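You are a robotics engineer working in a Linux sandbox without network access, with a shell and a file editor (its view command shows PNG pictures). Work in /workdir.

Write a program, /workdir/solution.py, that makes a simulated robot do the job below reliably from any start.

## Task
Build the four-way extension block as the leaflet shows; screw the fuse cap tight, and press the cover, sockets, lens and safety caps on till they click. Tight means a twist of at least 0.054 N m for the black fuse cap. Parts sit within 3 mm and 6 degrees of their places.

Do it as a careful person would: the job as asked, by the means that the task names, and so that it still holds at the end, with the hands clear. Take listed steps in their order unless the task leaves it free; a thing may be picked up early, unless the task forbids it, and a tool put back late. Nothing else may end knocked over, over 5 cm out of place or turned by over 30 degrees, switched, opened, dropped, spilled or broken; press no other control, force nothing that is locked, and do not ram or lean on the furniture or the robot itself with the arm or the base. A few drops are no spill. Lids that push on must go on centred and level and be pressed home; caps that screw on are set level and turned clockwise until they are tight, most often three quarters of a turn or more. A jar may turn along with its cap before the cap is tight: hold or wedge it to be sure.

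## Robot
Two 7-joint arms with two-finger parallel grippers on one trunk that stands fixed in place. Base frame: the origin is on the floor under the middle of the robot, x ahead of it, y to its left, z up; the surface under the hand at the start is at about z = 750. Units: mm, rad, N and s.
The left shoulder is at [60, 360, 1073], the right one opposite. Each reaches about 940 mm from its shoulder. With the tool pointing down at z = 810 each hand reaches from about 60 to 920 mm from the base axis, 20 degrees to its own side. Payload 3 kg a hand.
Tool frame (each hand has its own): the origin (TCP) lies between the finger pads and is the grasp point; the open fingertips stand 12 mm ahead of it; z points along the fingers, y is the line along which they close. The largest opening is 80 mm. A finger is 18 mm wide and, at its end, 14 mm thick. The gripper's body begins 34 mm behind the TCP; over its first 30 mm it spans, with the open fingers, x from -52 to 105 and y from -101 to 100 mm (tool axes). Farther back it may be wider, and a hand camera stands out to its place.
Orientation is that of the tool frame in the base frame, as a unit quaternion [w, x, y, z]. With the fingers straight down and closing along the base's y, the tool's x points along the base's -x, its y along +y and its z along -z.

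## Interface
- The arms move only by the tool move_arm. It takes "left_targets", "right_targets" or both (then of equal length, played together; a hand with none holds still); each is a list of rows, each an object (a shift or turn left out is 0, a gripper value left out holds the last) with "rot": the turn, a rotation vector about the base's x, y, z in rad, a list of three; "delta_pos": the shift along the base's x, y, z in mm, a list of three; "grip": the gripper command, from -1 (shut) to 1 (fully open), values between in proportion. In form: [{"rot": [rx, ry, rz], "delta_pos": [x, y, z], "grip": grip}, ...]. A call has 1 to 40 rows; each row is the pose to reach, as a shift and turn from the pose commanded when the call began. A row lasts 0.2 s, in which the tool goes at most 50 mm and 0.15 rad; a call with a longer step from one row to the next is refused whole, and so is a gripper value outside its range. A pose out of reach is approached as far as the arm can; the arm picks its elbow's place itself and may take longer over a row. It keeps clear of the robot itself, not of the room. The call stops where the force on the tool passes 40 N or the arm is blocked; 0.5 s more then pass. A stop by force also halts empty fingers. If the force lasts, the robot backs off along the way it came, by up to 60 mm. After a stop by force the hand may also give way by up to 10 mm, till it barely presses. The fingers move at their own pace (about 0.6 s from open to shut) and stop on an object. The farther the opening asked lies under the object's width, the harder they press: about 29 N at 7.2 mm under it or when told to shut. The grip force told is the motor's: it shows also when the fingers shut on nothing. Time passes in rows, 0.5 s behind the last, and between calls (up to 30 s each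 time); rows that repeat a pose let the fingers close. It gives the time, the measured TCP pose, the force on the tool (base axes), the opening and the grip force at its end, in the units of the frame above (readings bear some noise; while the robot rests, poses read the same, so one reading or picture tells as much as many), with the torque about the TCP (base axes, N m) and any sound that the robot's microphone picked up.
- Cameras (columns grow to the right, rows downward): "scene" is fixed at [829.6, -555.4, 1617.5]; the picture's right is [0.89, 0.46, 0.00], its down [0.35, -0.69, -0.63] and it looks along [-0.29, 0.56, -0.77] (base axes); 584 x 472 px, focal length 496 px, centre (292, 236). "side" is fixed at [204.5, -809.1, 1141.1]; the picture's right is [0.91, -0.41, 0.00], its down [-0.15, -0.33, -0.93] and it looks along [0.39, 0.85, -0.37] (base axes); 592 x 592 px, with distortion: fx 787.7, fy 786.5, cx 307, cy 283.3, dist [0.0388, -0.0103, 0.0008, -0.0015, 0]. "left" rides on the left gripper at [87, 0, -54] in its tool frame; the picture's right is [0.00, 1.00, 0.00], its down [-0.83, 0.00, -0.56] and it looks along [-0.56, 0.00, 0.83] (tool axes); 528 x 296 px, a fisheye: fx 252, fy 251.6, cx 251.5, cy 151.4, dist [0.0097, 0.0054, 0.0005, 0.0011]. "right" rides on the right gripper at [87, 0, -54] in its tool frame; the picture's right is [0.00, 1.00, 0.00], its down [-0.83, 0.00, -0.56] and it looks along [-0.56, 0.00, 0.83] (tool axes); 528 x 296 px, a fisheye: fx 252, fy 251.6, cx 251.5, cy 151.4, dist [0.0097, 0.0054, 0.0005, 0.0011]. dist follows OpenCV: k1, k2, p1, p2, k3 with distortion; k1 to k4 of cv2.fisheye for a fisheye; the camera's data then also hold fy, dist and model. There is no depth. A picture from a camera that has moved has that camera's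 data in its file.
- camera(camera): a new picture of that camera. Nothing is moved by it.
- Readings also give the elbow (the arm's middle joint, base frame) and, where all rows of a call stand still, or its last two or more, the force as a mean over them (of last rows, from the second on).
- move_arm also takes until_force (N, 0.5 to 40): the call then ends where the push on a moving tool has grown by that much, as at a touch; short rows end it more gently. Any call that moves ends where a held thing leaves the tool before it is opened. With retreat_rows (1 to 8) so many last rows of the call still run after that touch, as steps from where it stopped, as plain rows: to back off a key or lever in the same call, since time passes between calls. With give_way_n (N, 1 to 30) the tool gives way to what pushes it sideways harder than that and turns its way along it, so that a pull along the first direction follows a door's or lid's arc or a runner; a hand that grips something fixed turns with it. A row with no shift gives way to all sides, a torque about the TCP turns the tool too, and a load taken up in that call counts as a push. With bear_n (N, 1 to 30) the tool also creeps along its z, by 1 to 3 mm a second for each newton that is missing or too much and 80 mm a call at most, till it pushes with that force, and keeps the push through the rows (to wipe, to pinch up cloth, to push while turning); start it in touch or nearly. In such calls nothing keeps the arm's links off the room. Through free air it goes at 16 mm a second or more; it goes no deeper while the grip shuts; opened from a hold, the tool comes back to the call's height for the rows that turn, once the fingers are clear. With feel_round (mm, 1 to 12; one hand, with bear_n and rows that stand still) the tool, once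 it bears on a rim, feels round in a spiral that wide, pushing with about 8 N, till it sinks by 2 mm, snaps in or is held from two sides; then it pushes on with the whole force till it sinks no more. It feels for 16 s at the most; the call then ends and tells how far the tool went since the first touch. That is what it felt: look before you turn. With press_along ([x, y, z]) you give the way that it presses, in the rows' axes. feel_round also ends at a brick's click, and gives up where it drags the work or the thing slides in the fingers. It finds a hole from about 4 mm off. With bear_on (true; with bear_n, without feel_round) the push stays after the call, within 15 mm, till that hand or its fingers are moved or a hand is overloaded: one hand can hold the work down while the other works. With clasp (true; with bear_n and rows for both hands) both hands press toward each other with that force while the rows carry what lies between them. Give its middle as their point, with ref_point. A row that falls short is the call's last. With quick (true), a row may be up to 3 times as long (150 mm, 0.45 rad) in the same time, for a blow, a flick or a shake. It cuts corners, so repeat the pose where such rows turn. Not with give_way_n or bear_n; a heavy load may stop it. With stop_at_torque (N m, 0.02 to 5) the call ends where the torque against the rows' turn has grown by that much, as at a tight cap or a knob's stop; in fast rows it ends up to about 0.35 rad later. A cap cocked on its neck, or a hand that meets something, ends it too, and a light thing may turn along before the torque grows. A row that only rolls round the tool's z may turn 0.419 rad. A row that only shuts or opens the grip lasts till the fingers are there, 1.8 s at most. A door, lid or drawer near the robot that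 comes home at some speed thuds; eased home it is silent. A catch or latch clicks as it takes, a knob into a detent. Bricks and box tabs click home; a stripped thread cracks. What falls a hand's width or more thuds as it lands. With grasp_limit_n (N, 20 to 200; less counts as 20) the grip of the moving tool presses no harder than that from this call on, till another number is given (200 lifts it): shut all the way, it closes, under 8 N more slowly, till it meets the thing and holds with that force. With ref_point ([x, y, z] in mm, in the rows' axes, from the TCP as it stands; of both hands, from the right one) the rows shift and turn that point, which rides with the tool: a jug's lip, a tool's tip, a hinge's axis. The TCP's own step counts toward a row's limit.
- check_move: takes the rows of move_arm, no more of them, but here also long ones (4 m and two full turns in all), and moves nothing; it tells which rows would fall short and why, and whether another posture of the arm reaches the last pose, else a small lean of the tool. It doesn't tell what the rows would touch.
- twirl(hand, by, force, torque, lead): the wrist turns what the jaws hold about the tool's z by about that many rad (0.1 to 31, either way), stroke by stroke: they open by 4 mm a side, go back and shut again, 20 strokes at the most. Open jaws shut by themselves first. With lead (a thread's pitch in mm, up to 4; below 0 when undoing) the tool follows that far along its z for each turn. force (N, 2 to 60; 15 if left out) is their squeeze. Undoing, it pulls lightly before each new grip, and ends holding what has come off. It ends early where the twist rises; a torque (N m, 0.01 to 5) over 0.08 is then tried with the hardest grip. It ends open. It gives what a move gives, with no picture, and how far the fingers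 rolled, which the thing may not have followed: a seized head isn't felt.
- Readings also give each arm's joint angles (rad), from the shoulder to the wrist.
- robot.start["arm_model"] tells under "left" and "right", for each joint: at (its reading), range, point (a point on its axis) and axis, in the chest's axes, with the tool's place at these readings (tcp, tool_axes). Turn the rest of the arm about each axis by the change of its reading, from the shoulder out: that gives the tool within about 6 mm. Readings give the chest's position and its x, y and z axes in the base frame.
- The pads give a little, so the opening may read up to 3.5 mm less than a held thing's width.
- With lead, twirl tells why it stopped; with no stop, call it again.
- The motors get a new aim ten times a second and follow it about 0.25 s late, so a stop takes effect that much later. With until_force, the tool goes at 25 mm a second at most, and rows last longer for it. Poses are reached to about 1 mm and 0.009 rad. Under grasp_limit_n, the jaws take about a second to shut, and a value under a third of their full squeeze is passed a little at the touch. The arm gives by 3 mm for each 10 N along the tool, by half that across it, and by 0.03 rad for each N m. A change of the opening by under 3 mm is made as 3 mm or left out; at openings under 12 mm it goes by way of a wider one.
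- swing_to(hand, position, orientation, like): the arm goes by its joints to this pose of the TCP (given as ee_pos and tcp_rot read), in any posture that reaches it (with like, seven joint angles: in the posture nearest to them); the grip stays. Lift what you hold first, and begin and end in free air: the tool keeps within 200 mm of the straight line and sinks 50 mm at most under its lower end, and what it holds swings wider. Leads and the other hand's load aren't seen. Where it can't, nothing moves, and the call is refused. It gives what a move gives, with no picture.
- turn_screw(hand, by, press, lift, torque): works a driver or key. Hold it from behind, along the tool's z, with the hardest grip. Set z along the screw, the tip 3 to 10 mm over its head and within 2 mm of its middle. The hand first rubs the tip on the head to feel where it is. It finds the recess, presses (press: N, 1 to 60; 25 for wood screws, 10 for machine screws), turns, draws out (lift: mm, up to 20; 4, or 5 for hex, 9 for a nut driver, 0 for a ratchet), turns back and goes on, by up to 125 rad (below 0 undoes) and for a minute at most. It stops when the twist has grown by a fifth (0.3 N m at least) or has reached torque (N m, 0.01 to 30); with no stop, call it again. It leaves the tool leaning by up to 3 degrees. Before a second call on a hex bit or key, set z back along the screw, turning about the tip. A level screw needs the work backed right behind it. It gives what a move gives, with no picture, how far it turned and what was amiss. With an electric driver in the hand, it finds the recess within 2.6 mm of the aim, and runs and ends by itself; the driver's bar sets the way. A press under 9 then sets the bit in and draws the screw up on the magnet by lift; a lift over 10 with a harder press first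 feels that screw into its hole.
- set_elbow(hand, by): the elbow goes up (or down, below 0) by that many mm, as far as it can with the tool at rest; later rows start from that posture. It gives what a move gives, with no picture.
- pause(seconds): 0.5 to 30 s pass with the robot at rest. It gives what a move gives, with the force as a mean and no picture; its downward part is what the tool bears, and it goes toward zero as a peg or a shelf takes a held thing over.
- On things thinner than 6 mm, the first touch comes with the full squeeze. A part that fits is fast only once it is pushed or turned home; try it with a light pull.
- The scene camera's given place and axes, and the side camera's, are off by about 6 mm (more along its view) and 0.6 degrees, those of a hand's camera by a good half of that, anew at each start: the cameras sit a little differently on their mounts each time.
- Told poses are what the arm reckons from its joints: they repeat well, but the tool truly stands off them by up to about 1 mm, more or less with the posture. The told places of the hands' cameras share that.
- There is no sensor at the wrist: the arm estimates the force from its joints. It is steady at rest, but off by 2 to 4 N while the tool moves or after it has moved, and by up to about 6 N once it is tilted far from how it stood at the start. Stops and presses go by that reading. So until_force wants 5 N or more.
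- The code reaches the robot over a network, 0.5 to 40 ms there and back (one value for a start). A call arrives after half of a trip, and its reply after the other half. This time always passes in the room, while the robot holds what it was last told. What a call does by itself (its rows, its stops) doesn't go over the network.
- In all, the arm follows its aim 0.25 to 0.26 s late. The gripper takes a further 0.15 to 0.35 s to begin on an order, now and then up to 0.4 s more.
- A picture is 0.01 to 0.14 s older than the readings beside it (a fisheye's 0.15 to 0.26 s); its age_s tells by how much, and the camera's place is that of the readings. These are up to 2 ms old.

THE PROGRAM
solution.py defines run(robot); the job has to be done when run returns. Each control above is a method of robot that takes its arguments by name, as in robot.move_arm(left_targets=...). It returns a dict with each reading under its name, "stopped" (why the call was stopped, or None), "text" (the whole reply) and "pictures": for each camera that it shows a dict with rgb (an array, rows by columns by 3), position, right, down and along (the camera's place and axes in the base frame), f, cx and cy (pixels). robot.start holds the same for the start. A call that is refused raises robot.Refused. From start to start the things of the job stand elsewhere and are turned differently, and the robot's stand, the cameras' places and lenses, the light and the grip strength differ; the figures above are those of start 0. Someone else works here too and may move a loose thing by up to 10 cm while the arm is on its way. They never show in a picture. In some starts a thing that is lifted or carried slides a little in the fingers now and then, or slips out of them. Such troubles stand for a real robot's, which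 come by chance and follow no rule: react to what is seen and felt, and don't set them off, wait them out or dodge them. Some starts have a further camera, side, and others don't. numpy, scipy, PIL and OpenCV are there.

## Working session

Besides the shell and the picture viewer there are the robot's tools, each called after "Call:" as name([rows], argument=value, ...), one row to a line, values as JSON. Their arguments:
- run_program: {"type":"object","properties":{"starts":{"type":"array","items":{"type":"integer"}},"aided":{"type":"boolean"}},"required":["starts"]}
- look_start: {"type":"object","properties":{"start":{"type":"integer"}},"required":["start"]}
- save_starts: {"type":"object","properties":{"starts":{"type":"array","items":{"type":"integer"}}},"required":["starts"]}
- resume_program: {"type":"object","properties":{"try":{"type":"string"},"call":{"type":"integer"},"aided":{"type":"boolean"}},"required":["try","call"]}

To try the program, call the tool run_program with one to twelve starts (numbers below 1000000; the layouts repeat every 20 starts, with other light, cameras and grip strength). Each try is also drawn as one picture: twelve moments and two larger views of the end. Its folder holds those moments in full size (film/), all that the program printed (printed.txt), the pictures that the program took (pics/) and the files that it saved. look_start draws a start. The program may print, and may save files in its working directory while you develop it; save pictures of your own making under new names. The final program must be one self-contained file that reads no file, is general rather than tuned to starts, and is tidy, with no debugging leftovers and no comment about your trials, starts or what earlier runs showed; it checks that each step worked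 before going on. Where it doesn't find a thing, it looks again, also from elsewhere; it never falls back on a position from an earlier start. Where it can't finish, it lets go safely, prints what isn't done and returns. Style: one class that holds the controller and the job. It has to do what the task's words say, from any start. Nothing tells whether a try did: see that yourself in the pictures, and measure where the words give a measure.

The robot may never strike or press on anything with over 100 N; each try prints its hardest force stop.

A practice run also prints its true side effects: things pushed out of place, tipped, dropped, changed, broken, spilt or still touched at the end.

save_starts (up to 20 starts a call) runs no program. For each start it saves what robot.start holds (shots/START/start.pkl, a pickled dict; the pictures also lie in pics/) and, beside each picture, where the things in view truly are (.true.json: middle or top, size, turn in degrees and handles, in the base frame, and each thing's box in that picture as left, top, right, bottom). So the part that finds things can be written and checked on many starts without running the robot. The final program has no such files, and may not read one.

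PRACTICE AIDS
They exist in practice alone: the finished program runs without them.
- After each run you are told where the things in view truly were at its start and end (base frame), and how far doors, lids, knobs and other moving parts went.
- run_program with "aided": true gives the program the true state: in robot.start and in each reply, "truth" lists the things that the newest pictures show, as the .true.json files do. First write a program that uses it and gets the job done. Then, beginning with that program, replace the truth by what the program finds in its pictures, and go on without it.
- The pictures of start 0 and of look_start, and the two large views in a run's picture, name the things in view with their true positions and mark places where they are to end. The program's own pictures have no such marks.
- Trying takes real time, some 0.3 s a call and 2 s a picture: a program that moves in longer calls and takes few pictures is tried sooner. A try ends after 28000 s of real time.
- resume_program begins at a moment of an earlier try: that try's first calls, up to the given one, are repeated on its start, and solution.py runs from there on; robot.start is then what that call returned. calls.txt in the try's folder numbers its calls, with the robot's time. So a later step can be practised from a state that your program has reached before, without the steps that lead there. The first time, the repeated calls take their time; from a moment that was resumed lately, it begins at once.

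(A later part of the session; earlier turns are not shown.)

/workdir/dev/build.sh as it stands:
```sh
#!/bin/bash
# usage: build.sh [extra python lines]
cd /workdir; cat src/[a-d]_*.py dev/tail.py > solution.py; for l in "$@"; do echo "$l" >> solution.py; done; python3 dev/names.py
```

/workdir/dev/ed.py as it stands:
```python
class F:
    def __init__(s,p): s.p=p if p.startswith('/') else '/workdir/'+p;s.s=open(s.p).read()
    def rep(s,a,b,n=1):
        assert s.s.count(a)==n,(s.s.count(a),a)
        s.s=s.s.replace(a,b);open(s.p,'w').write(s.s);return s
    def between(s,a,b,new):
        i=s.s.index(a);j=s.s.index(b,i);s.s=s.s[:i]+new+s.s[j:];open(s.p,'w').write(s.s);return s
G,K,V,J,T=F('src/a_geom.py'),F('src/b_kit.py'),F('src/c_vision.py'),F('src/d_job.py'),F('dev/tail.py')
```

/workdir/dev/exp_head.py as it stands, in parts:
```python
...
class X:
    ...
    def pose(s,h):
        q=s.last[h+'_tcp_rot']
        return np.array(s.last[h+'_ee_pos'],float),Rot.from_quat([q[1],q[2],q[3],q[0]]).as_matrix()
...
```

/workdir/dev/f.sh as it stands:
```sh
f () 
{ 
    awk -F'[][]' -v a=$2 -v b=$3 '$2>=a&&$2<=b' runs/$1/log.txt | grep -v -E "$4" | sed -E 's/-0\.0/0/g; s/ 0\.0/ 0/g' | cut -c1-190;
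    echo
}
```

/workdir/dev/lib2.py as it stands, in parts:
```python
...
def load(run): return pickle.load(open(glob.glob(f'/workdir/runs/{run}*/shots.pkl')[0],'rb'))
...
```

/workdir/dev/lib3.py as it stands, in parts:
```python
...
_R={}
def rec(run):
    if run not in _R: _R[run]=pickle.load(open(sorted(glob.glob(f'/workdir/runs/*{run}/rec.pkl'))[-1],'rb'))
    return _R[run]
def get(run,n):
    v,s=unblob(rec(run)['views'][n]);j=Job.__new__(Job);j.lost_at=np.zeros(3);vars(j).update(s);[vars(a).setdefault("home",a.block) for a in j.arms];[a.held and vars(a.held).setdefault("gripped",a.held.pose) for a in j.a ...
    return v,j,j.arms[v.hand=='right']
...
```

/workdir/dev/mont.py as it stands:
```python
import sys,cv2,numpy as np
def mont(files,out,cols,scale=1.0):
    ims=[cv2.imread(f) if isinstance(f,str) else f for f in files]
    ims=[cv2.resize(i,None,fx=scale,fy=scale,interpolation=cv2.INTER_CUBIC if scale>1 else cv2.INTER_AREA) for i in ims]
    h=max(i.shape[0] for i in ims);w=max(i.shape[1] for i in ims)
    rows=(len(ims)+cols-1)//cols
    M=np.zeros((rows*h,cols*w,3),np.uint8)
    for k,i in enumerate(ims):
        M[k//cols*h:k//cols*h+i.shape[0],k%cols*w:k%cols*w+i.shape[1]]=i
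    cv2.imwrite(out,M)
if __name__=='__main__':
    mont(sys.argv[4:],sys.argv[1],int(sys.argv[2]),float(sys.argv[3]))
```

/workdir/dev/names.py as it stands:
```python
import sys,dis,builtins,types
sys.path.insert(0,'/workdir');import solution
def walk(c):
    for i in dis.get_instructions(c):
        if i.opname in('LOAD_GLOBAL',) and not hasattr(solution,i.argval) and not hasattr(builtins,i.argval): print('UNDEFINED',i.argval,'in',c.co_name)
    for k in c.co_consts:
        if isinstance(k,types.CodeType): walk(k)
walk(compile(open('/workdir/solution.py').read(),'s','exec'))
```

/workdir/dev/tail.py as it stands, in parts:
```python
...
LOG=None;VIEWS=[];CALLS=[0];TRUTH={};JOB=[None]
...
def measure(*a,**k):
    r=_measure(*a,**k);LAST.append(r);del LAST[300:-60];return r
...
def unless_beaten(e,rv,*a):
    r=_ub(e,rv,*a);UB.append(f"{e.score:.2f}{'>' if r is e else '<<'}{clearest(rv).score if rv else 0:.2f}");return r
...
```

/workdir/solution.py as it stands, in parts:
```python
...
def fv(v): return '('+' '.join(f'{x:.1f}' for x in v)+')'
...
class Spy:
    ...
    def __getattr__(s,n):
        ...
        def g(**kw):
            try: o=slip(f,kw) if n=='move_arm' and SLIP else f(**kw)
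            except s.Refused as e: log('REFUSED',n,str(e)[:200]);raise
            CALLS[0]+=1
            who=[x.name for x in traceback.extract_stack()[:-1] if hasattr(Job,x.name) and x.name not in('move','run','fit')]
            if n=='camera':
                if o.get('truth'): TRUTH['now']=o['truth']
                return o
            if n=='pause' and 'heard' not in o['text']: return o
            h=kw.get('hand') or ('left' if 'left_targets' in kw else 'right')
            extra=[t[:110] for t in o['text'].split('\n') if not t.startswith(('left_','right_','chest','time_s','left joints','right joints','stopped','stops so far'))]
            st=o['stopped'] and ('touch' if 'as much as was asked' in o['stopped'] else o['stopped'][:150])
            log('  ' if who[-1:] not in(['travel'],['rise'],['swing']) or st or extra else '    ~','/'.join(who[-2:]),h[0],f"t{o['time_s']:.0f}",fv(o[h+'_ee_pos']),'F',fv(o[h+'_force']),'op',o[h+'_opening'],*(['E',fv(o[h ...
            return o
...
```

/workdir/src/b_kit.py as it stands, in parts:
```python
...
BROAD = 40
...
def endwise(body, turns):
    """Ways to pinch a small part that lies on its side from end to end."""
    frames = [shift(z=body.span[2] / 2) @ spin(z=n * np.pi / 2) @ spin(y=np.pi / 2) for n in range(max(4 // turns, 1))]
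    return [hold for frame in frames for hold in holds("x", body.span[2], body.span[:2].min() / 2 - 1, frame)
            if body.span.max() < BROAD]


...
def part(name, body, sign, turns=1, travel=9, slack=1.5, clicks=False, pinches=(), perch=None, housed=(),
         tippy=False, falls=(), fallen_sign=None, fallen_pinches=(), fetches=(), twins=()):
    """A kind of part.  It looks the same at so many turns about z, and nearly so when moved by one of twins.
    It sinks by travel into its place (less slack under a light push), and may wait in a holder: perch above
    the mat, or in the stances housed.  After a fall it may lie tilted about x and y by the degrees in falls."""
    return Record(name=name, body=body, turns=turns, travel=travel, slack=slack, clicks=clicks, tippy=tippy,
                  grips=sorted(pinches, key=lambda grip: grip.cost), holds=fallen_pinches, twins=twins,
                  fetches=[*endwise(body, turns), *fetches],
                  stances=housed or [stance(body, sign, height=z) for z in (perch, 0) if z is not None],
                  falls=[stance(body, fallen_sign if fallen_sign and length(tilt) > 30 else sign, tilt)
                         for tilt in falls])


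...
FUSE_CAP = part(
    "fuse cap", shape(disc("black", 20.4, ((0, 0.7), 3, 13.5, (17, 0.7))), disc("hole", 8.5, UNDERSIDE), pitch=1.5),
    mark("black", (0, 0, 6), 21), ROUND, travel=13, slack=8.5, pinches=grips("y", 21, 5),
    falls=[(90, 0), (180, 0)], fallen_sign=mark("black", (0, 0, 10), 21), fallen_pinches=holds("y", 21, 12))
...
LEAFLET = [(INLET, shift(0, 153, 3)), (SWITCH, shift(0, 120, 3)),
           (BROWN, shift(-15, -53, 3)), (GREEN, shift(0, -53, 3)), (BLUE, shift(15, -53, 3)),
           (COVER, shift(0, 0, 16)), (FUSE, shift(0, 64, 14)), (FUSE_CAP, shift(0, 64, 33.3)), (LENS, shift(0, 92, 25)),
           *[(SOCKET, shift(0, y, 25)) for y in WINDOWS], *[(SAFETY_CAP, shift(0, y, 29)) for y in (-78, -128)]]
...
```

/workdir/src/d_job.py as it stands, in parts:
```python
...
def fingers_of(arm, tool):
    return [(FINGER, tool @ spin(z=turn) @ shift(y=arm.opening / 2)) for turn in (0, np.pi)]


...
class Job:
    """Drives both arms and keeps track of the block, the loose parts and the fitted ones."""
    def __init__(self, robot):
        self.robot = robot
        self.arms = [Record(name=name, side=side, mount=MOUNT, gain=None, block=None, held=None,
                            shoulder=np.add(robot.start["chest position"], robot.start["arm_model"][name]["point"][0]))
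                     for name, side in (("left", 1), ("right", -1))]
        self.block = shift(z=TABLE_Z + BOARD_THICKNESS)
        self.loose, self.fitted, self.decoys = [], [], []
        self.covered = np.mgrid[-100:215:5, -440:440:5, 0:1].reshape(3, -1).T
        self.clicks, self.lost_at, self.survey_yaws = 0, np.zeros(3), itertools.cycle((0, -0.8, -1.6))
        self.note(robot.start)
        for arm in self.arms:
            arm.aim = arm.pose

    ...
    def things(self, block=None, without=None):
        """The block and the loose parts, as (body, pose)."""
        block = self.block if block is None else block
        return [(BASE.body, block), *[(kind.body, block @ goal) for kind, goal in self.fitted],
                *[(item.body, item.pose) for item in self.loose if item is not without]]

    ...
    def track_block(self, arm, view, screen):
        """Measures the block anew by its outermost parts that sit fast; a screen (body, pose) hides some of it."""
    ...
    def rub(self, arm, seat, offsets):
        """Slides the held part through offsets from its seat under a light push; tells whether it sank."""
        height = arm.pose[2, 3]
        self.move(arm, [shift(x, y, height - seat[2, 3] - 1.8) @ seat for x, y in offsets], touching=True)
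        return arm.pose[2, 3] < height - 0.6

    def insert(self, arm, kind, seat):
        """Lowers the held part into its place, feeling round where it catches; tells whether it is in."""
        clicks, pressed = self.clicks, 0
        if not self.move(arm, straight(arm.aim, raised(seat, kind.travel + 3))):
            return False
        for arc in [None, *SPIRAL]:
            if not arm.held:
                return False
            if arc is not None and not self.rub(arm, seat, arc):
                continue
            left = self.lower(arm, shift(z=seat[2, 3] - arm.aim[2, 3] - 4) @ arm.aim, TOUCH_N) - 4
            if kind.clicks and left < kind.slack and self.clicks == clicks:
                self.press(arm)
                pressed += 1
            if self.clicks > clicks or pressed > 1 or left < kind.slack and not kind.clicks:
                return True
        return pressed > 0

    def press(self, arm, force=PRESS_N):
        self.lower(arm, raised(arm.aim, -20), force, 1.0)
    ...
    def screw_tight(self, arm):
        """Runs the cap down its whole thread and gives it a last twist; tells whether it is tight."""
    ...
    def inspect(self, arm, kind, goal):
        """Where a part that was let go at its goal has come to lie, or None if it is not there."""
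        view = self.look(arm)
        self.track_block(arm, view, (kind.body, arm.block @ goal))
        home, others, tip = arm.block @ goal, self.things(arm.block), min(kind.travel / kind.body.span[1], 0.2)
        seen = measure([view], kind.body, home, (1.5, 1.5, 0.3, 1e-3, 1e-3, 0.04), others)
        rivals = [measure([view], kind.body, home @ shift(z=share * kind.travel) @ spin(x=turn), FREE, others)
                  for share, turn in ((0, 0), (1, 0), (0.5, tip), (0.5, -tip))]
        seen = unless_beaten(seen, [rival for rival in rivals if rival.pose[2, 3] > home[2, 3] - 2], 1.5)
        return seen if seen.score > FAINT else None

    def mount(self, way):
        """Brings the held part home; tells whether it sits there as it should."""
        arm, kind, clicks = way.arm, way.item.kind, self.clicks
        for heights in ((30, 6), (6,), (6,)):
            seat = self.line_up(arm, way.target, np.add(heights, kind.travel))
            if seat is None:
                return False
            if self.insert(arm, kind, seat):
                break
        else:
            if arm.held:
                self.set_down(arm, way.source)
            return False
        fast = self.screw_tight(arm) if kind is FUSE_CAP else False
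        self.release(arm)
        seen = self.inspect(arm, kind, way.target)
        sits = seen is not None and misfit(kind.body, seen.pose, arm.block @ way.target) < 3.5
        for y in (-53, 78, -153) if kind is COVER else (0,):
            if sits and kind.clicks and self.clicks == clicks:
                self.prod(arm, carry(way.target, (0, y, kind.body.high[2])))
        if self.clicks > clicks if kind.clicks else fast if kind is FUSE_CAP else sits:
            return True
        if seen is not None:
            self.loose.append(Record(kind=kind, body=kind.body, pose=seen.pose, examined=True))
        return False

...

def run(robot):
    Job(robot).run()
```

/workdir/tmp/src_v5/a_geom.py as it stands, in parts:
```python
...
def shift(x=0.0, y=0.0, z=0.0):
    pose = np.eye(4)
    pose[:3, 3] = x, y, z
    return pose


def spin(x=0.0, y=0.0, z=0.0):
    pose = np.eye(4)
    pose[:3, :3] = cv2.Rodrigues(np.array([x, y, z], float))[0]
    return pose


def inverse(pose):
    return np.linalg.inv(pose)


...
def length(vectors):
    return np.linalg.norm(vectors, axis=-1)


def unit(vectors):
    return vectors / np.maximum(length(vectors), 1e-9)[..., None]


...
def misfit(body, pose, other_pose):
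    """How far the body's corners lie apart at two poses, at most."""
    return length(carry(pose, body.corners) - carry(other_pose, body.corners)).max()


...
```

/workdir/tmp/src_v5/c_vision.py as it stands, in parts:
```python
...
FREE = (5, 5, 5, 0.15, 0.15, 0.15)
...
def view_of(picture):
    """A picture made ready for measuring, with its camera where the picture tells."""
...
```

View /workdir/tmp/m.png

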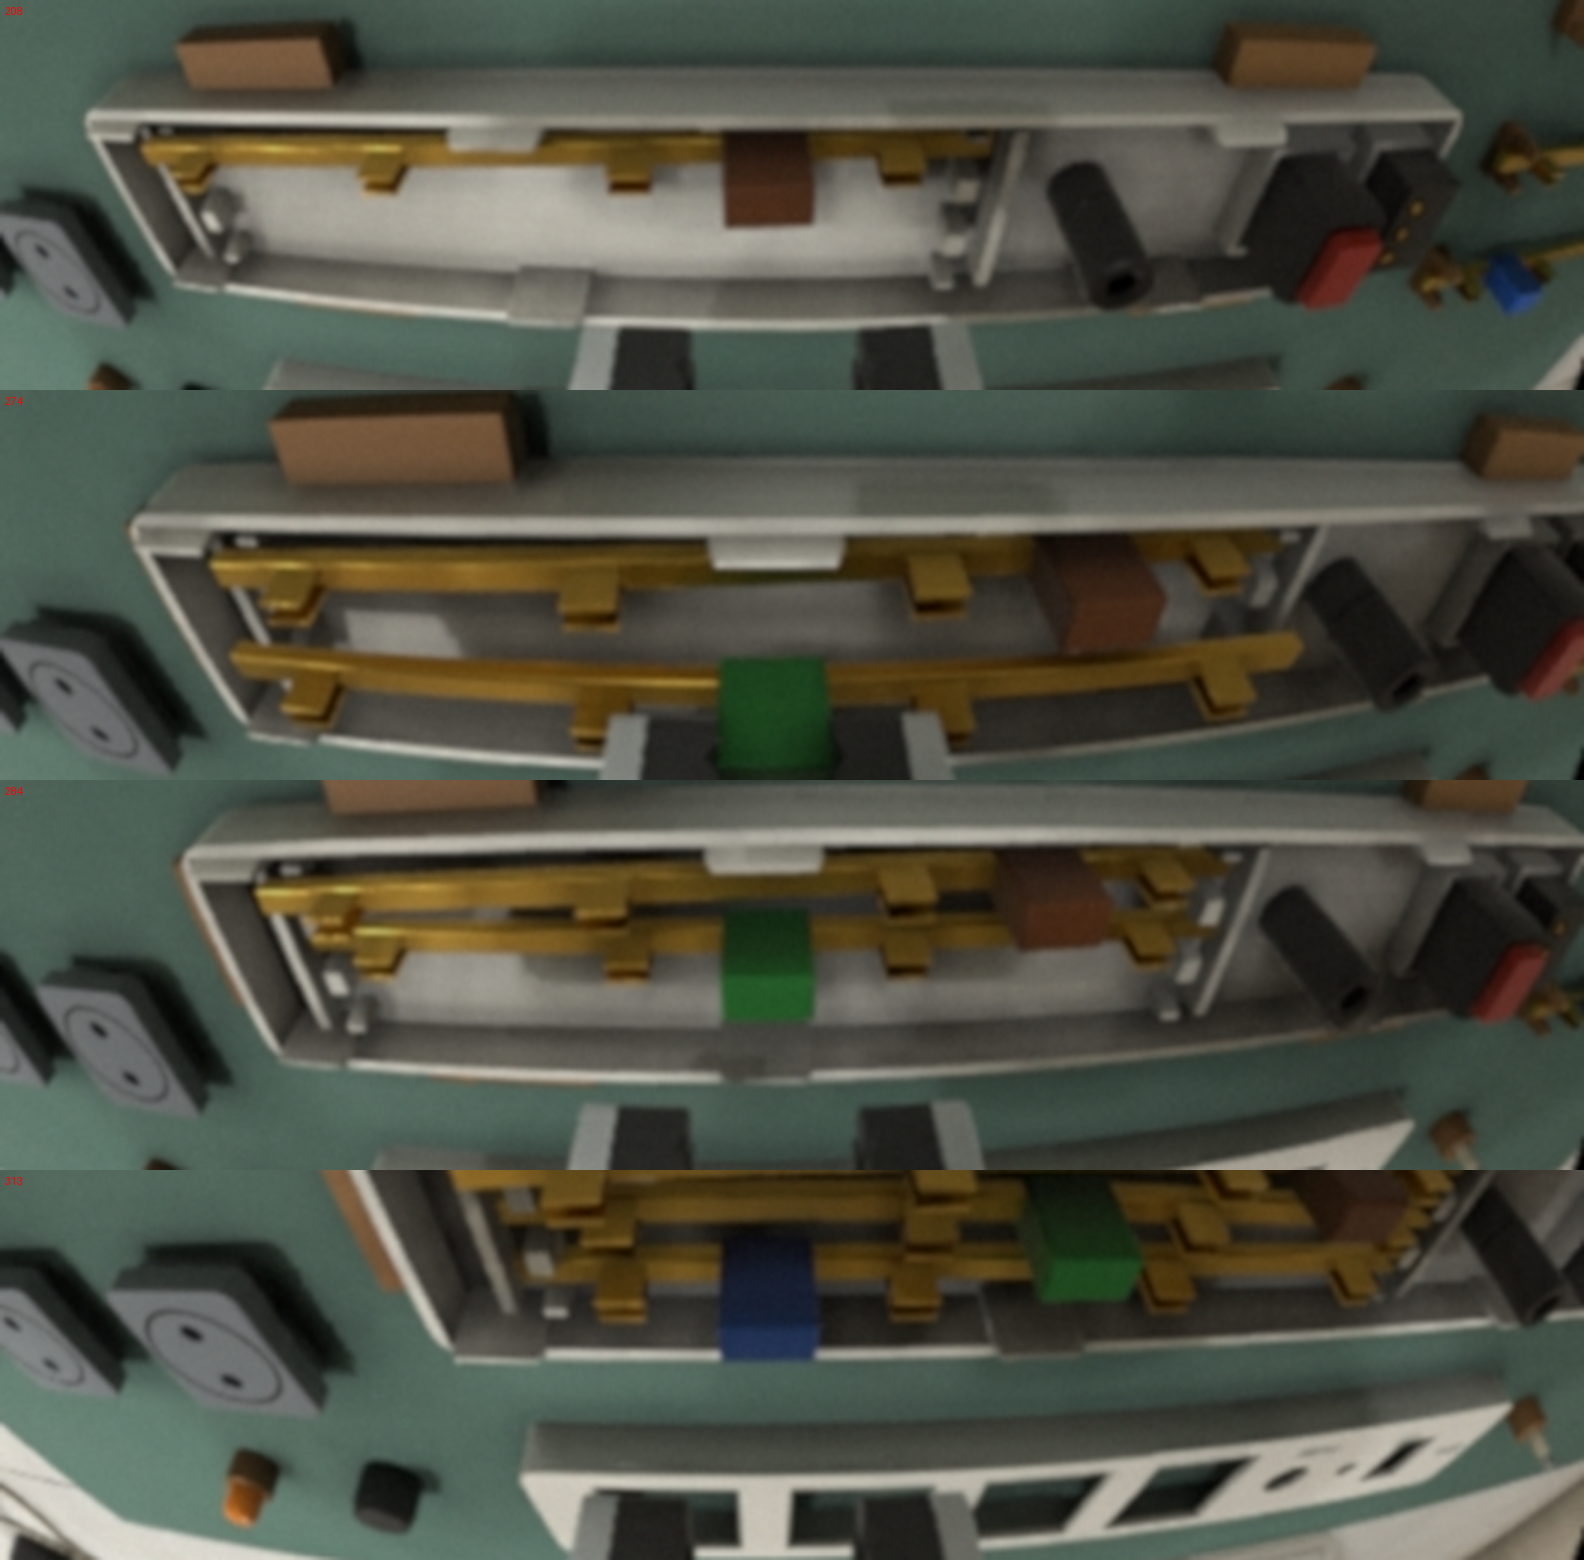

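```bash
cd /workdir && cp runs/028_start1007/solution.py tmp/final_v1.py && cd dev && cat > e_.py <<'EOF'
from ed import *
T.rep("""'F',fv(o[h+'_force']),'op'""","""'F',fv(o[h+'_force']),*(['T',np.round(o[h+'_wrist_torque'],2).tolist()] if {'insert','release'}&set(who) else []),'op'""")
EOF
python3 e_.py && cd .. && dev/build.sh "STOP=5"
```

```text
(no output)
```

Call:
run_program(starts=[1007,122], aided=true)

```text
start 1007: the program ran to its end; ended at 617 s after 425 calls; force stops 0; side effects: none; picture: runs/029_start1007/film.png
truly, at the start (base frame, mm): black mains inlet middle [810.0, 376.0, 773.0], turned -125.0 degrees; brown contact rail middle [625.0, 255.0, 778.0], turned -90.0 degrees; green contact rail middle [675.0, 255.0, 778.0], turned -90.0 degrees; blue contact rail middle [725.0, 255.0, 778.0], turned -90.0 degrees; red push switch middle [795.0, 225.0, 779.0], turned -90.0 degrees; cartridge fuse middle [795.0, 170.0, 778.0], turned -90.0 degrees; white extension block cover middle [790.0, -50.0, 769.0], turned -90.0 degrees; black fuse cap middle [800.0, -270.0, 770.0], turned -90.0 degrees; orange pilot lens middle [800.0, -325.0, 777.0], turned -90.0 degrees; grey socket insert middle [534.0, -294.0, 757.0], turned -85.0 degrees; grey socket insert middle [635.0, -355.0, 769.0], turned -90.0 degrees; grey socket insert middle [717.0, -280.0, 769.0], turned -90.0 degrees; grey socket insert middle [717.0, -355.0, 769.0], turned -90.0 degrees; yellow safety cap middle [538.0, -218.0, 762.0], turned 114.0 degrees; yellow safety cap middle [717.0, -430.0, 776.0], turned -90.0 degrees; white extension block base middle [680.0, -50.0, 778.0], turned -90.0 degrees
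truly, at the end (base frame, mm): black mains inlet middle [680.0, 103.0, 776.0], turned -90.0 degrees; brown contact rail middle [666.0, -103.0, 775.0], turned -90.0 degrees; green contact rail middle [681.0, -104.0, 775.0], turned -90.0 degrees; blue contact rail middle [696.0, -104.0, 775.0], turned -90.0 degrees; red push switch middle [680.0, 70.0, 782.0], turned -90.0 degrees; cartridge fuse middle [795.0, 170.0, 778.0], turned -90.0 degrees; white extension block cover middle [790.0, -50.0, 769.0], turned -90.0 degrees; black fuse cap middle [800.0, -270.0, 770.0], turned -90.0 degrees; orange pilot lens middle [800.0, -325.0, 777.0], turned -90.0 degrees; grey socket insert middle [534.0, -294.0, 757.0], turned -85.0 degrees; grey socket insert middle [635.0, -355.0, 769.0], turned -90.0 degrees; grey socket insert middle [717.0, -280.0, 769.0], turned -90.0 degrees; grey socket insert middle [717.0, -355.0, 769.0], turned -90.0 degrees; yellow safety cap middle [538.0, -218.0, 762.0], turned 114.0 degrees; yellow safety cap middle [717.0, -430.0, 776.0], turned -90.0 degrees
truly, parts that move: top left built-in cupboard drawer slides from 0 (shut) to 353 (open) mm: 0 at the start, 0 to 0 on the way, 0 at the end
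Stopped: DEV STOP. Not fitted: cover, fuse, fuse cap, lens, socket, socket, socket, socket, safety cap, safety cap.

start 122: the program ran to its end; ended at 326 s after 225 calls; force stops 0; side effects: none; picture: runs/029_start122/film.png
truly, at the start (base frame, mm): black mains inlet middle [695.0, 340.0, 773.0], turned -90.0 degrees; brown contact rail middle [525.0, 305.0, 778.0], turned -90.0 degrees; green contact rail middle [575.0, 305.0, 778.0], turned -90.0 degrees; blue contact rail middle [625.0, 305.0, 778.0], turned -90.0 degrees; red push switch middle [735.0, 427.0, 779.0], turned 12.0 degrees; cartridge fuse middle [695.0, 220.0, 778.0], turned -90.0 degrees; white extension block cover middle [690.0, 0.0, 769.0], turned -90.0 degrees; black fuse cap middle [700.0, -220.0, 770.0], turned -90.0 degrees; orange pilot lens middle [700.0, -275.0, 777.0], turned -90.0 degrees; grey socket insert middle [535.0, -230.0, 769.0], turned -90.0 degrees; grey socket insert middle [437.0, -315.0, 757.0], turned -107.0 degrees; grey socket insert middle [617.0, -230.0, 769.0], turned -90.0 degrees; grey socket insert middle [617.0, -305.0, 769.0], turned -90.0 degrees; yellow safety cap middle [535.0, -380.0, 776.0], turned -90.0 degrees; yellow safety cap middle [617.0, -380.0, 776.0], turned -90.0 degrees; white extension block base middle [580.0, 0.0, 778.0], turned -90.0 degrees
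truly, at the end (base frame, mm): black mains inlet middle [580.0, 153.0, 776.0], turned -90.0 degrees; brown contact rail middle [566.0, -53.0, 775.0], turned -90.0 degrees; green contact rail middle [581.0, -52.0, 775.0], turned -90.0 degrees; blue contact rail middle [596.0, -53.0, 775.0], turned -90.0 degrees; red push switch middle [580.0, 120.0, 782.0], turned -91.0 degrees; cartridge fuse middle [695.0, 220.0, 778.0], turned -90.0 degrees; white extension block cover middle [690.0, 0.0, 769.0], turned -90.0 degrees; black fuse cap middle [700.0, -220.0, 770.0], turned -90.0 degrees; orange pilot lens middle [700.0, -275.0, 777.0], turned -90.0 degrees; grey socket insert middle [535.0, -230.0, 769.0], turned -90.0 degrees; grey socket insert middle [437.0, -315.0, 757.0], turned -107.0 degrees; grey socket insert middle [617.0, -230.0, 769.0], turned -90.0 degrees; grey socket insert middle [617.0, -305.0, 769.0], turned -90.0 degrees; yellow safety cap middle [535.0, -380.0, 776.0], turned -90.0 degrees; yellow safety cap middle [617.0, -380.0, 776.0], turned -90.0 degrees
Stopped: DEV STOP. Not fitted: cover, fuse, fuse cap, lens, socket, socket, socket, socket, safety cap, safety cap.
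```

```bash
cd /workdir && python3 dev/ev.py 029; source dev/f.sh; f 029_start1007 160 425 "~|spot|confirm|settle|pinch|grasp|release" | cut -c1-150 | head -90; cat dev/lib3.py
```

```text
1007 E369 brownrail2:LOST@163,PINCH@163,TAKE@163,exam@186,insp@214,MOUNT@214,rubx46@241,INSx2@260,ERRheld@264(-2.8 -0.2 1.7),slid@292(-0.7 0.1 0.6|-0.4 0.0 0.3) | bluerail4:insp@365,MOUNT@365,rubx20@392,INS@412
122 E375 
[163]  PINCH FAILED
[163]  TAKE FAILED 0.47
[186]  EXAMINE True brown rail tilt 0 (624.6 253.7 778.1) T-err(-0.4 -0.3 0.1) yaw 0 Ttilt 0
[203]  held 0.52>0.52 0.52>0.52 (-0.4 -0.1 0|0.0 0 0) T-err(0.1 0.2 -0.1) yaw 0 Ttilt 0
[203]  block 0.63>0.63 (679.8 -49.8 762.9|0.0 0 0.1) T-err(-0.2 0.2 1.3) yaw 0 Ttilt 0
[207]  held 0.58>0.57 0.58>0.58 (-0.3 -0.1 0|0.0 0 0) T-err(-0.2 -0.9 0.6) yaw 0 Ttilt 0
[207]  block 0.52>0.52 (680.1 -50.3 763.0|0 0 0.1) T-err(0.1 -0.3 1.4) yaw 0 Ttilt 0
[207]  seat (664.5 -53.2 790.4)
[208]    mount/insert l t346 (664.6 -53.4 802.9) F (-0.5 -1.1 -0.1) T [0.1, 09, 03] op 15.2 E156  
[209]    insert/lower l t349 (665.2 -53.1 791.6) F (-1.1 -0.6 1.4) T [-0.1, -0.12, 01] op 15.2 E155 touch 
[214]  block 0.60>0.60 (680.2 -50.1 762.9|0.0 0 0.1) T-err(0.2 -0.1 1.3) yaw 0 Ttilt 0
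[214]  inspect 0.30<<0.51 (0.1 -0.7 3.6|-2.7 -1.2 -0.1) misfit 8.1 T-err(-0.7 -0.1 -3.9) yaw 0 Ttilt 2
[214]  MOUNT FAILED
[234]  held 0.39>0.39 0.39>0.48 (-0.4 -0.2 0|0.2 0 -0.2) T-err(-1.0 0.5 0.7) yaw 1 Ttilt 2
[234]  block 0.66>0.66 (679.7 -50.3 761.6|0.0 0 0.3) T-err(-0.3 -0.3 -0.1) yaw 0 Ttilt 0
[238]  held 0.43>0.43 0.43>0.52 (-0.7 -0.3 0|0.1 0 -0.1) T-err(-1.1 -0.4 -0.1) yaw 1 Ttilt 1
[238]  block 0.65>0.65 (679.9 -50.1 761.5|0.0 0 0.3) T-err(-0.1 -0.1 -0.2) yaw 0 Ttilt 0
[238]  seat (664.1 -52.9 788.8)
[239]    mount/insert r t389 (663.9 -53.4 800.4) F (-1.1 -1.4 1.0) T [0.35, -0.31, 05] op 14.8 E-191  
[240]    insert/lower r t391 (663.7 -52.5 791.2) F (-2.1 -0.4 1.1) T [0.19, -0.41, 0.11] op 14.8 E-189 touch 
[241]    insert/rub r t392 (663.7 -52.6 791.1) F (-4.0 -1.1 5.1) T [0.21, -0.4, 0.11] op 14.8 E-190  
[242]    insert/rub r t393 (663.8 -52.5 791.1) F (-7.2 -1.0 6.5) T [0.22, -0.33, 07] op 14.8 E-190  
[243]    insert/rub r t394 (663.8 -52.5 791.1) F (-5.6 1.7 5.2) T [0.2, -0.37, 04] op 14.8 E-190  
[244]    insert/rub r t395 (663.8 -53.9 791.1) F (-2.0 1.7 5.0) T [01, -0.36, 05] op 14.8 E-190  
[245]    insert/rub r t396 (663.7 -53.2 790.9) F (-3.0 -0.7 4.4) T [0.18, -0.46, 06] op 14.8 E-190  
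[246]    insert/rub r t398 (663.7 -52.6 791.0) F (-4.0 -1.6 5.2) T [0.15, -0.37, 06] op 14.8 E-189  
[247]    insert/rub r t399 (663.9 -52.5 791.1) F (-7.9 -1.9 6.8) T [0.31, -0.22, 07] op 14.8 E-190  
[248]    insert/rub r t400 (663.9 -52.6 791.1) F (-6.7 2.4 5.8) T [0.28, -0.24, 06] op 14.8 E-190  
[249]    insert/rub r t401 (663.8 -54.2 791.3) F (-2.4 2.8 2.7) T [0.2, -0.2, 03] op 14.8 E-190  
[250]    insert/rub r t402 (663.7 -54.2 791.2) F (-0.2 1.9 2.2) T [0.22, -0.24, 01] op 14.8 E-190  
[251]    insert/rub r t403 (662.8 -54.0 791.1) F (2.5 0.1 2.0) T [01, -0.1, 03] op 14.8 E-190  
[252]    insert/rub r t404 (662.8 -52.1 790.8) F (-1.1 -1.6 3.8) T [02, -0.18, 03] op 14.8 E-189  
[253]    insert/rub r t406 (663.3 -51.9 790.8) F (-3.3 -2.4 4.5) T [08, -0.19, 09] op 14.8 E-189  
[254]    insert/rub r t407 (664.2 -52.0 790.9) F (-11.5 -3.6 6.7) T [-0.16, -0.37, 01] op 14.8 E-189  
[255]    insert/rub r t408 (664.7 -52.0 790.9) F (-13.4 -0.8 6.8) T [-0.16, -0.34, 06] op 14.8 E-190  
[256]    insert/rub r t409 (664.7 -52.1 791.0) F (-9.4 3.4 5.0) T [-0.17, -0.42, 09] op 14.8 E-190  
[257]    insert/rub r t410 (664.6 -53.4 791.0) F (-4.6 4.8 5.0) T [-0.1, -0.16, -0.2] op 14.8 E-190  
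[258]    insert/rub r t411 (664.0 -54.2 791.1) F (-1.0 5.6 3.3) T [03, -0.37, 0.12] op 14.8 E-190  
[259]    insert/rub r t412 (663.5 -54.0 791.1) F (0.8 4.4 2.7) T [06, -0.4, 0.16] op 14.8 E-190  
[260]    insert/rub r t414 (663.0 -54.0 791.0) F (1.6 1.4 2.3) T [04, -0.42, 04] op 14.8 E-190  
[260]  INSERT FAILED
[264]  held 0.38>0.45 0.38>0.47 (0.3 -0.3 0.1|-0.2 0 0.1) T-err(-2.8 -0.2 1.7) yaw 0 Ttilt 1
[264]  block 0.62>0.63 (679.3 -50.6 761.4|0 0 0.2) T-err(-0.7 0.4 -0.2) yaw 0 Ttilt 0
[264]  seat (664.5 -53.3 788.8)
[265]    mount/insert r t418 (664.4 -53.0 800.7) F (-0.4 0.3 0.6) T [0.04, -0.11, 09] op 14.8 E-192  
[266]    insert/lower r t420 (664.8 -53.1 799.6) F (-2.1 0.6 0.2) T [0.01, -0.52, 02] op 14.8 E-193 touch 
[267]    insert/rub r t421 (663.3 -53.1 798.0) F (0.0 0.7 0) T [0.0, -0.16, 0.17] op 14.8 E-191  
[268]    insert/lower r t422 (663.3 -53.1 793.1) F (-2.7 -0.8 0.4) T [0.11, -0.45, 09] op 14.8 E-191 touch 
[269]    insert/rub r t424 (664.4 -52.6 793.3) F (-7.4 -0.6 5.8) T [-0.14, -0.31, 02] op 15.0 E-192  
[270]    insert/rub r t425 (664.4 -52.9 793.3) F (-6.2 1.8 4.5) T [-0.13, -0.34, 04] op 15.0 E-192  
[271]    insert/rub r t426 (664.1 -54.4 792.9) F (-0.1 1.0 3.2) T [-0.2, -0.11, 03] op 15.0 E-193  
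[272]    insert/rub r t427 (663.8 -53.0 793.0) F (1.1 -1.1 4.7) T [-0.14, 07, 06] op 15.0 E-192  
[273]    insert/rub r t428 (664.3 -52.4 793.0) F (-2.8 -2.7 4.8) T [0.22, -0.12, 01] op 15.0 E-192  
[274]    insert/rub r t429 (664.8 -52.4 793.0) F (-7.2 -1.2 6.0) T [0.13, 07, 0] op 15.0 E-192  
[275]    insert/rub r t430 (664.6 -53.2 793.0) F (-4.8 2.4 5.1) T [0.02, -0.23, -0.1] op 15.0 E-193  
[276]    insert/rub r t432 (664.7 -55.2 793.2) F (-2.7 2.1 4.5) T [06, -0.37, -0.17] op 15.0 E-193  
[277]    insert/rub r t433 (663.3 -55.8 793.2) F (-0.5 0 4.2) T [-0.1, -0.54, -0.11] op 15.0 E-193  
[278]    insert/rub r t434 (662.7 -54.4 792.8) F (-1.1 -1.4 4.2) T [03, -0.45, -0.13] op 14.8 E-193  
[279]    insert/rub r t435 (662.4 -52.0 791.0) F (0.1 -1.4 1.0) T [0.09, -0.19, 06] op 14.8 E-193  
[280]    insert/lower r t436 (662.5 -52.1 790.8) F (1.0 -0.9 0.6) T [0.04, -0.14, 08] op 14.8 E-193 touch 
[281]    insert/rub r t438 (663.3 -51.9 790.7) F (-2.4 -6.3 5.0) T [0.16, 09, 06] op 14.8 E-191  
[282]    insert/rub r t439 (663.9 -52.0 790.6) F (-8.7 -7.2 7.0) T [01, 03, 07] op 14.8 E-191  
[283]    insert/rub r t440 (664.4 -52.0 790.6) F (-11.3 -4.5 7.5) T [0.0, 02, 08] op 14.8 E-191  
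[284]    insert/rub r t441 (664.4 -52.1 790.6) F (-10.0 -1.8 6.7) T [02, 01, 09] op 14.8 E-191  
[285]    insert/rub r t442 (664.3 -53.0 790.6) F (-5.8 3.2 5.4) T [-0.22, -0.1, 04] op 14.8 E-192  
[286]    insert/rub r t443 (664.4 -54.2 790.4) F (-1.6 3.7 2.5) T [0.03, -0.32, 09] op 14.8 E-192  
[287]    insert/rub r t444 (663.0 -54.1 790.5) F (2.0 3.3 2.0) T [02, -0.3, 06] op 14.8 E-192  
[288]    insert/rub r t446 (662.1 -54.0 790.6) F (3.7 -0.2 2.0) T [0.05, -0.33, -0.15] op 14.8 E-191  
[288]  INSERT FAILED
[292]  held 0.36>0.43 0.36<<0.49 (-0.7 0.1 0.6|-0.4 0 0.3) T-err(-1.5 0.1 0.8) yaw 0 Ttilt 0
[292]  block 0.63>0.63 (679.4 -50.7 761.6|0 0 0.2) T-err(-0.6 0.3 0) yaw 0 Ttilt 0
[292]  seat (663.5 -53.8 789.5)
[293]    mount/insert r t450 (663.5 -53.4 801.5) F (0.3 0 0.2) T [0.1, -0.3, 02] op 14.8 E-194  
[294]    insert/lower r t452 (663.6 -53.2 792.8) F (-1.8 -0.8 2.2) T [0.17, -0.33, 07] op 14.8 E-192 touch 
[295]    insert/rub r t453 (663.2 -54.1 793.3) F (-0.3 0.2 5.1) T [-0.17, -0.41, 01] op 14.8 E-193  
[296]    insert/rub r t454 (663.7 -53.2 793.0) F (-0.8 1.2 3.7) T [-0.11, -0.18, -0.13] op 14.8 E-193  
[297]    insert/rub r t456 (664.0 -54.5 793.2) F (-0.6 2.2 4.6) T [-0.22, -0.2, 06] op 14.8 E-194  
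[298]    insert/rub r t457 (662.6 -56.0 793.0) F (1.1 1.0 3.8) T [-0.15, -0.24, -0.12] op 14.8 E-194  
[299]    insert/rub r t458 (662.2 -54.3 792.9) F (1.6 -0.4 1.6) T [-0.26, -0.11, 0.1] op 14.8 E-194  
[300]    insert/rub r t459 (663.2 -52.2 791.7) F (-1.3 -0.3 -0.1) T [0.02, -0.28, 01] op 14.8 E-194  
[301]    insert/lower r t460 (663.5 -52.7 790.7) F (-0.4 -0.2 -0.1) T [0.07, -0.25, 05] op 14.8 E-194 touch 
[306]  block 0.66>0.66 (680.1 -49.6 761.5|0 0 0.3) T-err(0.1 0.4 -0.1) yaw 0 Ttilt 0
[306]  inspect 0.43>0.43 (0.2 0.1 0.1|0 0 0) misfit 0.3 T-err(-1.7 -0.1 0.1) yaw 0 Ttilt 0
[306] ===== green rail 3 cpu 139
[327]  held 0.63>0.63 0.63>0.65 (0.0 -0.1 0|0.1 0 -0.1) T-err(0.1 0.2 0.2) yaw 0 Ttilt 0
[327]  block 0.60>0.61 (680.3 -49.7 762.9|0.0 0 0.3) T-err(0.3 0.3 1.3) yaw 0 Ttilt 0
[331]  held 0.64>0.64 0.64>0.65 (0 -0.1 0|0.1 0 -0.1) T-err(0.3 -0.1 0.4) yaw -0 Ttilt 0
[331]  block 0.62>0.62 (680.5 -49.6 762.9|0.0 0 0.2) T-err(0.5 0.4 1.3) yaw 0 Ttilt 0
[331]  seat (680.5 -102.6 790.3)
[332]    mount/insert l t501 (681.1 -102.5 802.1) F (-0.3 -1.0 -0.9) T [02, 04, 09] op 15.2 E154  
import sys,pickle,glob,time,re,json
exec(''.join(open(f).read() for f in sorted(glob.glob('/workdir/src/[a-d]_*.py'))+['/workdir/dev/tail.py']))
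from mont import mont
exec('def draw'+open('/workdir/dev/lib2.py').read().split('def draw')[1])
_R={}
def rec(run):
    if run not in _R: _R[run]=pickle.load(open(sorted(glob.glob(f'/workdir/runs/*{run}/rec.pkl'))[-1],'rb'))
    return _R[run]
def get(run,n):
    v,s=unblob(rec(run)['views'][n]);j=Job.__new__(Job);j.lost_at=np.zeros(3);vars(j).update(s);[vars(a).setdefault("home",a.block) for a in j.arms];[a.held and vars(a.held).setdefault("gripped",a.held.pose) for a in j.arms];TRUTH['now']=v.truth or [];CALLS[0]=n
    return v,j,j.arms[v.hand=='right']
LOG=sys.stdout
def label(im,t): cv2.putText(im,str(t),(3,14),0,.5,(0,255,255));return im
def crop_at(v,im,point,scale,size):
    c=project(v.lens,carry(inverse(v.eye),point));h,w=v.valid.shape
    return cv2.getRectSubPix(im,(int(size[0]*scale),int(size[1]*scale)),(float(round((w-1-c[0])*scale)),float(round((h-1-c[1])*scale))))
def show(run,n,scale=2.5,size=(208,150),over=True):
    v,j,arm=get(run,n);it=j.things(arm.block);c=carry(v.tool,(0,0,45))
    if arm.held:
        j.track_held(arm,v)
    if arm.held: it=[(arm.held.body,v.tool@arm.held.pose)]+it;c=carry(v.tool,(0,0,22))
    im=draw(v,it if over else [],scale,gain=float(v.gain[1])*1.2)
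    return label(crop_at(v,im,c,scale,size) if size else im,f'{n} {v.who[-25:]}')
def truths(v,k): return [t for t in (v.truth or []) if KEYS[k.name] in t['name'] and 'yaw' in t]
def tpose(t): return shift(*t['centre'][:2],t['foot_top_z'][0]+.3)@spin(z=(t['yaw']+90)*DEG)
def tile(v,body,pose,over=True,px=260,mm=60,g=1.8,txt=''):
    c=carry(pose,(body.low+body.high)/2);sz=mm*252/length(c-v.eye[:3,3]);sc=min(px/sz,6)
    im=crop_at(v,draw(v,[(body,pose)] if over else [],sc,gain=float(v.gain[1])*g),c,sc,(sz,sz))
    return label(cv2.resize(im,(px,px)),txt or v.n)
```

```bash
cd /workdir/dev && cat > insp.py <<'EOF'
# inspection statistics: best score near home vs best score away from home
from lib3 import *
from PIL import Image
import lib3
def scores(j,arm,v,kind,goal):
    j.track_block(arm,v,(kind.body,arm.block@goal))
    home,others,tip=arm.block@goal,j.things(arm.block),min(kind.travel/kind.body.span[1],0.2)
    seen=measure([v],kind.body,home,(1.5,1.5,0.3,1e-3,1e-3,0.04),others)
    rv=[measure([v],kind.body,home@shift(z=s*kind.travel)@spin(x=t),FREE,others) for s,t in ((0,0),(1,0),(.5,tip),(.5,-tip))]
    rv=[r for r in rv if r.pose[2,3]>home[2,3]-2]
    near=max([r.score for r in rv if misfit(kind.body,r.pose,home)<3.5]+[0]);far=max([r.score for r in rv if misfit(kind.body,r.pose,home)>=3.5]+[0])
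    return seen.score,near,far
out={}
for d in sorted(x for p in sys.argv[1:] for x in glob.glob(f'/workdir/runs/{p}*/rec.pkl')):
    run=d.split('/')[-2];L=open(d.replace('rec.pkl','log.txt')).read()
    for n,rest in re.findall(r'\[(\d+)\]  inspect (.*)',L):
        v,j,arm=get(run,int(n));kind,goal=LEAFLET[len(j.fitted)]
        if kind.clicks or kind is FUSE_CAP: continue
        s=scores(j,arm,v,kind,goal);out.setdefault(kind.name.split()[-1],[]).append((s[2]/s[0],run,n,np.round(s,2).tolist(),rest.split('Ttilt')[-1][:3]))
    lib3._R.clear()
for k,L in out.items():
    print(k,len(L),'lowest home score',min(x[3][0] for x in L))
    for x in sorted(L,reverse=True)[:7]: print(f'   {x[0]:.2f}',*x[1:])
if '029' in sys.argv:
    v,j,arm=get('029_start1007',214);p=json.load(open('/workdir/runs/028_start1007/pics/208_left.json'));print(list(p))
    pic={**v.lens,**{k:p[k] for k in('position','right','down','along') if k in p},'rgb':np.array(Image.open('/workdir/runs/028_start1007/pics/208_left.png').convert('RGB'))}
    w=view_of(pic);w0=view_of(v.lens);w.tool=w.eye@inverse(w0.eye)@v.tool;w.eye=w.tool@arm.mount;w.gain=v.gain;w.screens=fingers_of(arm,w.tool)
    print('missed case',scores(j,arm,w,*LEAFLET[2]))
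EOF
export OMP_NUM_THREADS=1; (python3 insp.py 024 027 > ../tmp/i1.txt 2>&1 &) ; python3 insp.py 026 029; sleep 20; cat ../tmp/i1.txt
```

```text
inlet 14 lowest home score 0.43
   0.56 026_start129 116 [0.51, 0.51, 0.29]  0
   0.53 026_start121 119 [0.54, 0.55, 0.29]  0
   0.53 026_start132 120 [0.61, 0.63, 0.32]  0
   0.48 026_start123 117 [0.48, 0.49, 0.23]  0
   0.45 026_start120 117 [0.57, 0.58, 0.26]  0
   0.43 026_start128 113 [0.62, 0.62, 0.27]  0
   0.41 026_start122 146 [0.58, 0.59, 0.23]  0
switch 14 lowest home score 0.58
   1.00 029_start122 142 [0.59, 0.67, 0.59]  0
   0.97 026_start129 147 [0.65, 0.0, 0.63]  0
   0.90 026_start123 144 [0.59, 0.64, 0.53]  0
   0.82 026_start120 144 [0.67, 0.72, 0.55]  0
   0.79 026_start132 147 [0.61, 0.65, 0.49]  0
   0.76 026_start135 140 [0.65, 0.68, 0.5]  0
   0.76 026_start121 145 [0.66, 0.69, 0.5]  0
rail 45 lowest home score 0.24
   2.53 026_start122 256 [0.24, 0.26, 0.61]  2
   1.92 029_start1007 365 [0.29, 0.0, 0.56]  2
   1.70 029_start1007 214 [0.3, 0.0, 0.51]  2
   0.68 026_start130 167 [0.61, 0.61, 0.41]  0
   0.64 029_start1007 306 [0.43, 0.43, 0.28]  0
   0.63 026_start129 174 [0.51, 0.51, 0.32]  0
   0.59 026_start131 173 [0.56, 0.55, 0.33]  0
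fuse 12 lowest home score 0.61
   0.92 026_start124 289 [0.61, 0.0, 0.56]  0
   0.87 026_start130 299 [0.66, 0.0, 0.58]  0
   0.84 026_start132 280 [0.65, 0.0, 0.55]  0
   0.83 026_start121 282 [0.69, 0.0, 0.57]  0
   0.81 026_start129 282 [0.62, 0.0, 0.5]  0
   0.73 026_start131 279 [0.66, 0.0, 0.49]  0
   0.30 026_start135 285 [0.63, 0.61, 0.19]  0
['position', 'right', 'down', 'along', 'f', 'cx', 'cy', 'fy', 'dist', 'model', 'age_s']
missed case (np.float64(0.334718448418727), np.float64(0.37641977958569356), np.float64(0.5244722033652427))
inlet 14 lowest home score 0.45
   0.56 024_start113 114 [0.56, 0.56, 0.31]  0
   0.54 024_start107 117 [0.45, 0.46, 0.24]  0
   0.49 027_start106 121 [0.58, 0.59, 0.28]  0
   0.48 024_start103 115 [0.54, 0.54, 0.26]  0
   0.47 024_start117 116 [0.58, 0.59, 0.27]  0
   0.45 027_start108 113 [0.58, 0.61, 0.26]  0
   0.45 024_start108 125 [0.57, 0.58, 0.25]  0
switch 14 lowest home score 0.54
   1.03 027_start108 143 [0.59, 0.0, 0.61]  0
   0.94 024_start119 145 [0.57, 0.0, 0.54]  0
   0.86 024_start105 144 [0.64, 0.65, 0.55]  0
   0.85 027_start101 147 [0.64, 0.69, 0.55]  0
   0.84 024_start108 155 [0.61, 0.67, 0.51]  0
   0.83 024_start116 144 [0.58, 0.58, 0.48]  0
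   0.80 027_start109 188 [0.64, 0.67, 0.51]  0
rail 42 lowest home score 0.44
   0.62 027_start106 174 [0.54, 0.54, 0.34]  0
   0.59 024_start119 232 [0.57, 0.59, 0.34]  0
   0.59 027_start101 211 [0.5, 0.5, 0.29]  0
   0.58 024_start103 177 [0.49, 0.48, 0.28]  0
   0.57 024_start105 171 [0.52, 0.51, 0.3]  0
   0.57 024_start116 171 [0.51, 0.51, 0.29]  0
   0.57 024_start113 168 [0.52, 0.52, 0.29]  0
fuse 13 lowest home score 0.61
   0.97 024_start105 288 [0.67, 0.0, 0.64]  0
   0.92 024_start113 275 [0.73, 0.0, 0.68]  0
   0.89 024_start118 309 [0.62, 0.0, 0.55]  0
   0.84 024_start116 279 [0.68, 0.0, 0.57]  0
   0.83 024_start117 294 [0.61, 0.0, 0.51]  0
   0.82 027_start106 328 [0.68, 0.0, 0.56]  0
   0.81 024_start114 294 [0.7, 0.0, 0.56]  0
```

```bash
cd /workdir/dev && cat > e_.py <<'EOF'
from ed import *
K.rep('''                  fetches=[*endwise(body, turns), *fetches],
''','''                  fetches=[*endwise(body, turns), *fetches], slender=body.span[1] > 10 * body.span[0],
''')
J.rep('''        seen = unless_beaten(seen, [rival for rival in rivals if rival.pose[2, 3] > home[2, 3] - 2], 1.5)
''','''        seen = unless_beaten(seen, [rival for rival in rivals if rival.pose[2, 3] > home[2, 3] - 2],
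                             1 if kind.slender else 1.5)
''')
J.rep('''        return pressed > 0

''','''        return pressed > 0 if kind.clicks else arm.held is not None and left < kind.slack + 1.5

    def bed_in(self, arm):
        """Draws a slender part toward the end at which it is held, so that its far end drops off any ledge."""
        overhang = (arm.aim @ arm.held.pose - arm.aim)[:2, 3]
        if length(overhang) > BROAD:
            self.rub(arm, arm.aim, np.outer((-1.5, -2.5, -2.5, -2.5, -0.5), unit(overhang)))

''')
J.rep('''        fast = self.screw_tight(arm) if kind is FUSE_CAP else False
''','''        if kind.slender and arm.held:
            self.bed_in(arm)
        fast = self.screw_tight(arm) if kind is FUSE_CAP else False
''')
T.rep('''def run(robot):
    global LOG
''','''def biased(by):
    f=Job.insert
    def g(j,arm,kind,seat):
        o=(seat@arm.held.pose-seat)[:2,3]
        return f(j,arm,kind,shift(*by*unit(o))@seat if kind.slender and length(o)>40 else seat)
    Job.insert=g
def run(robot):
    global LOG
''')
T.rep("{'insert','release'}","{'insert','release','bed_in'}")
EOF
python3 e_.py && cd .. && sed -i 's/s\/-0\\.0\/0\/g; s\/ 0\\.0\/ 0\/g/s\/-0\\.0([ |)])\/0\\1\/g; s\/ 0\\.0([ |)])\/ 0\\1\/g/' dev/f.sh && cat dev/f.sh && dev/build.sh "STOP=5;biased(0.9)" "for k in (BROWN,BLUE): k.slack=3.5"
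```

```text
f () 
{ 
    awk -F'[][]' -v a=$2 -v b=$3 '$2>=a&&$2<=b' runs/$1/log.txt | grep -v -E "$4" | sed -E 's/-0\.0([ |)])/0\1/g; s/ 0\.0([ |)])/ 0\1/g' | cut -c1-190;
    echo
}
```

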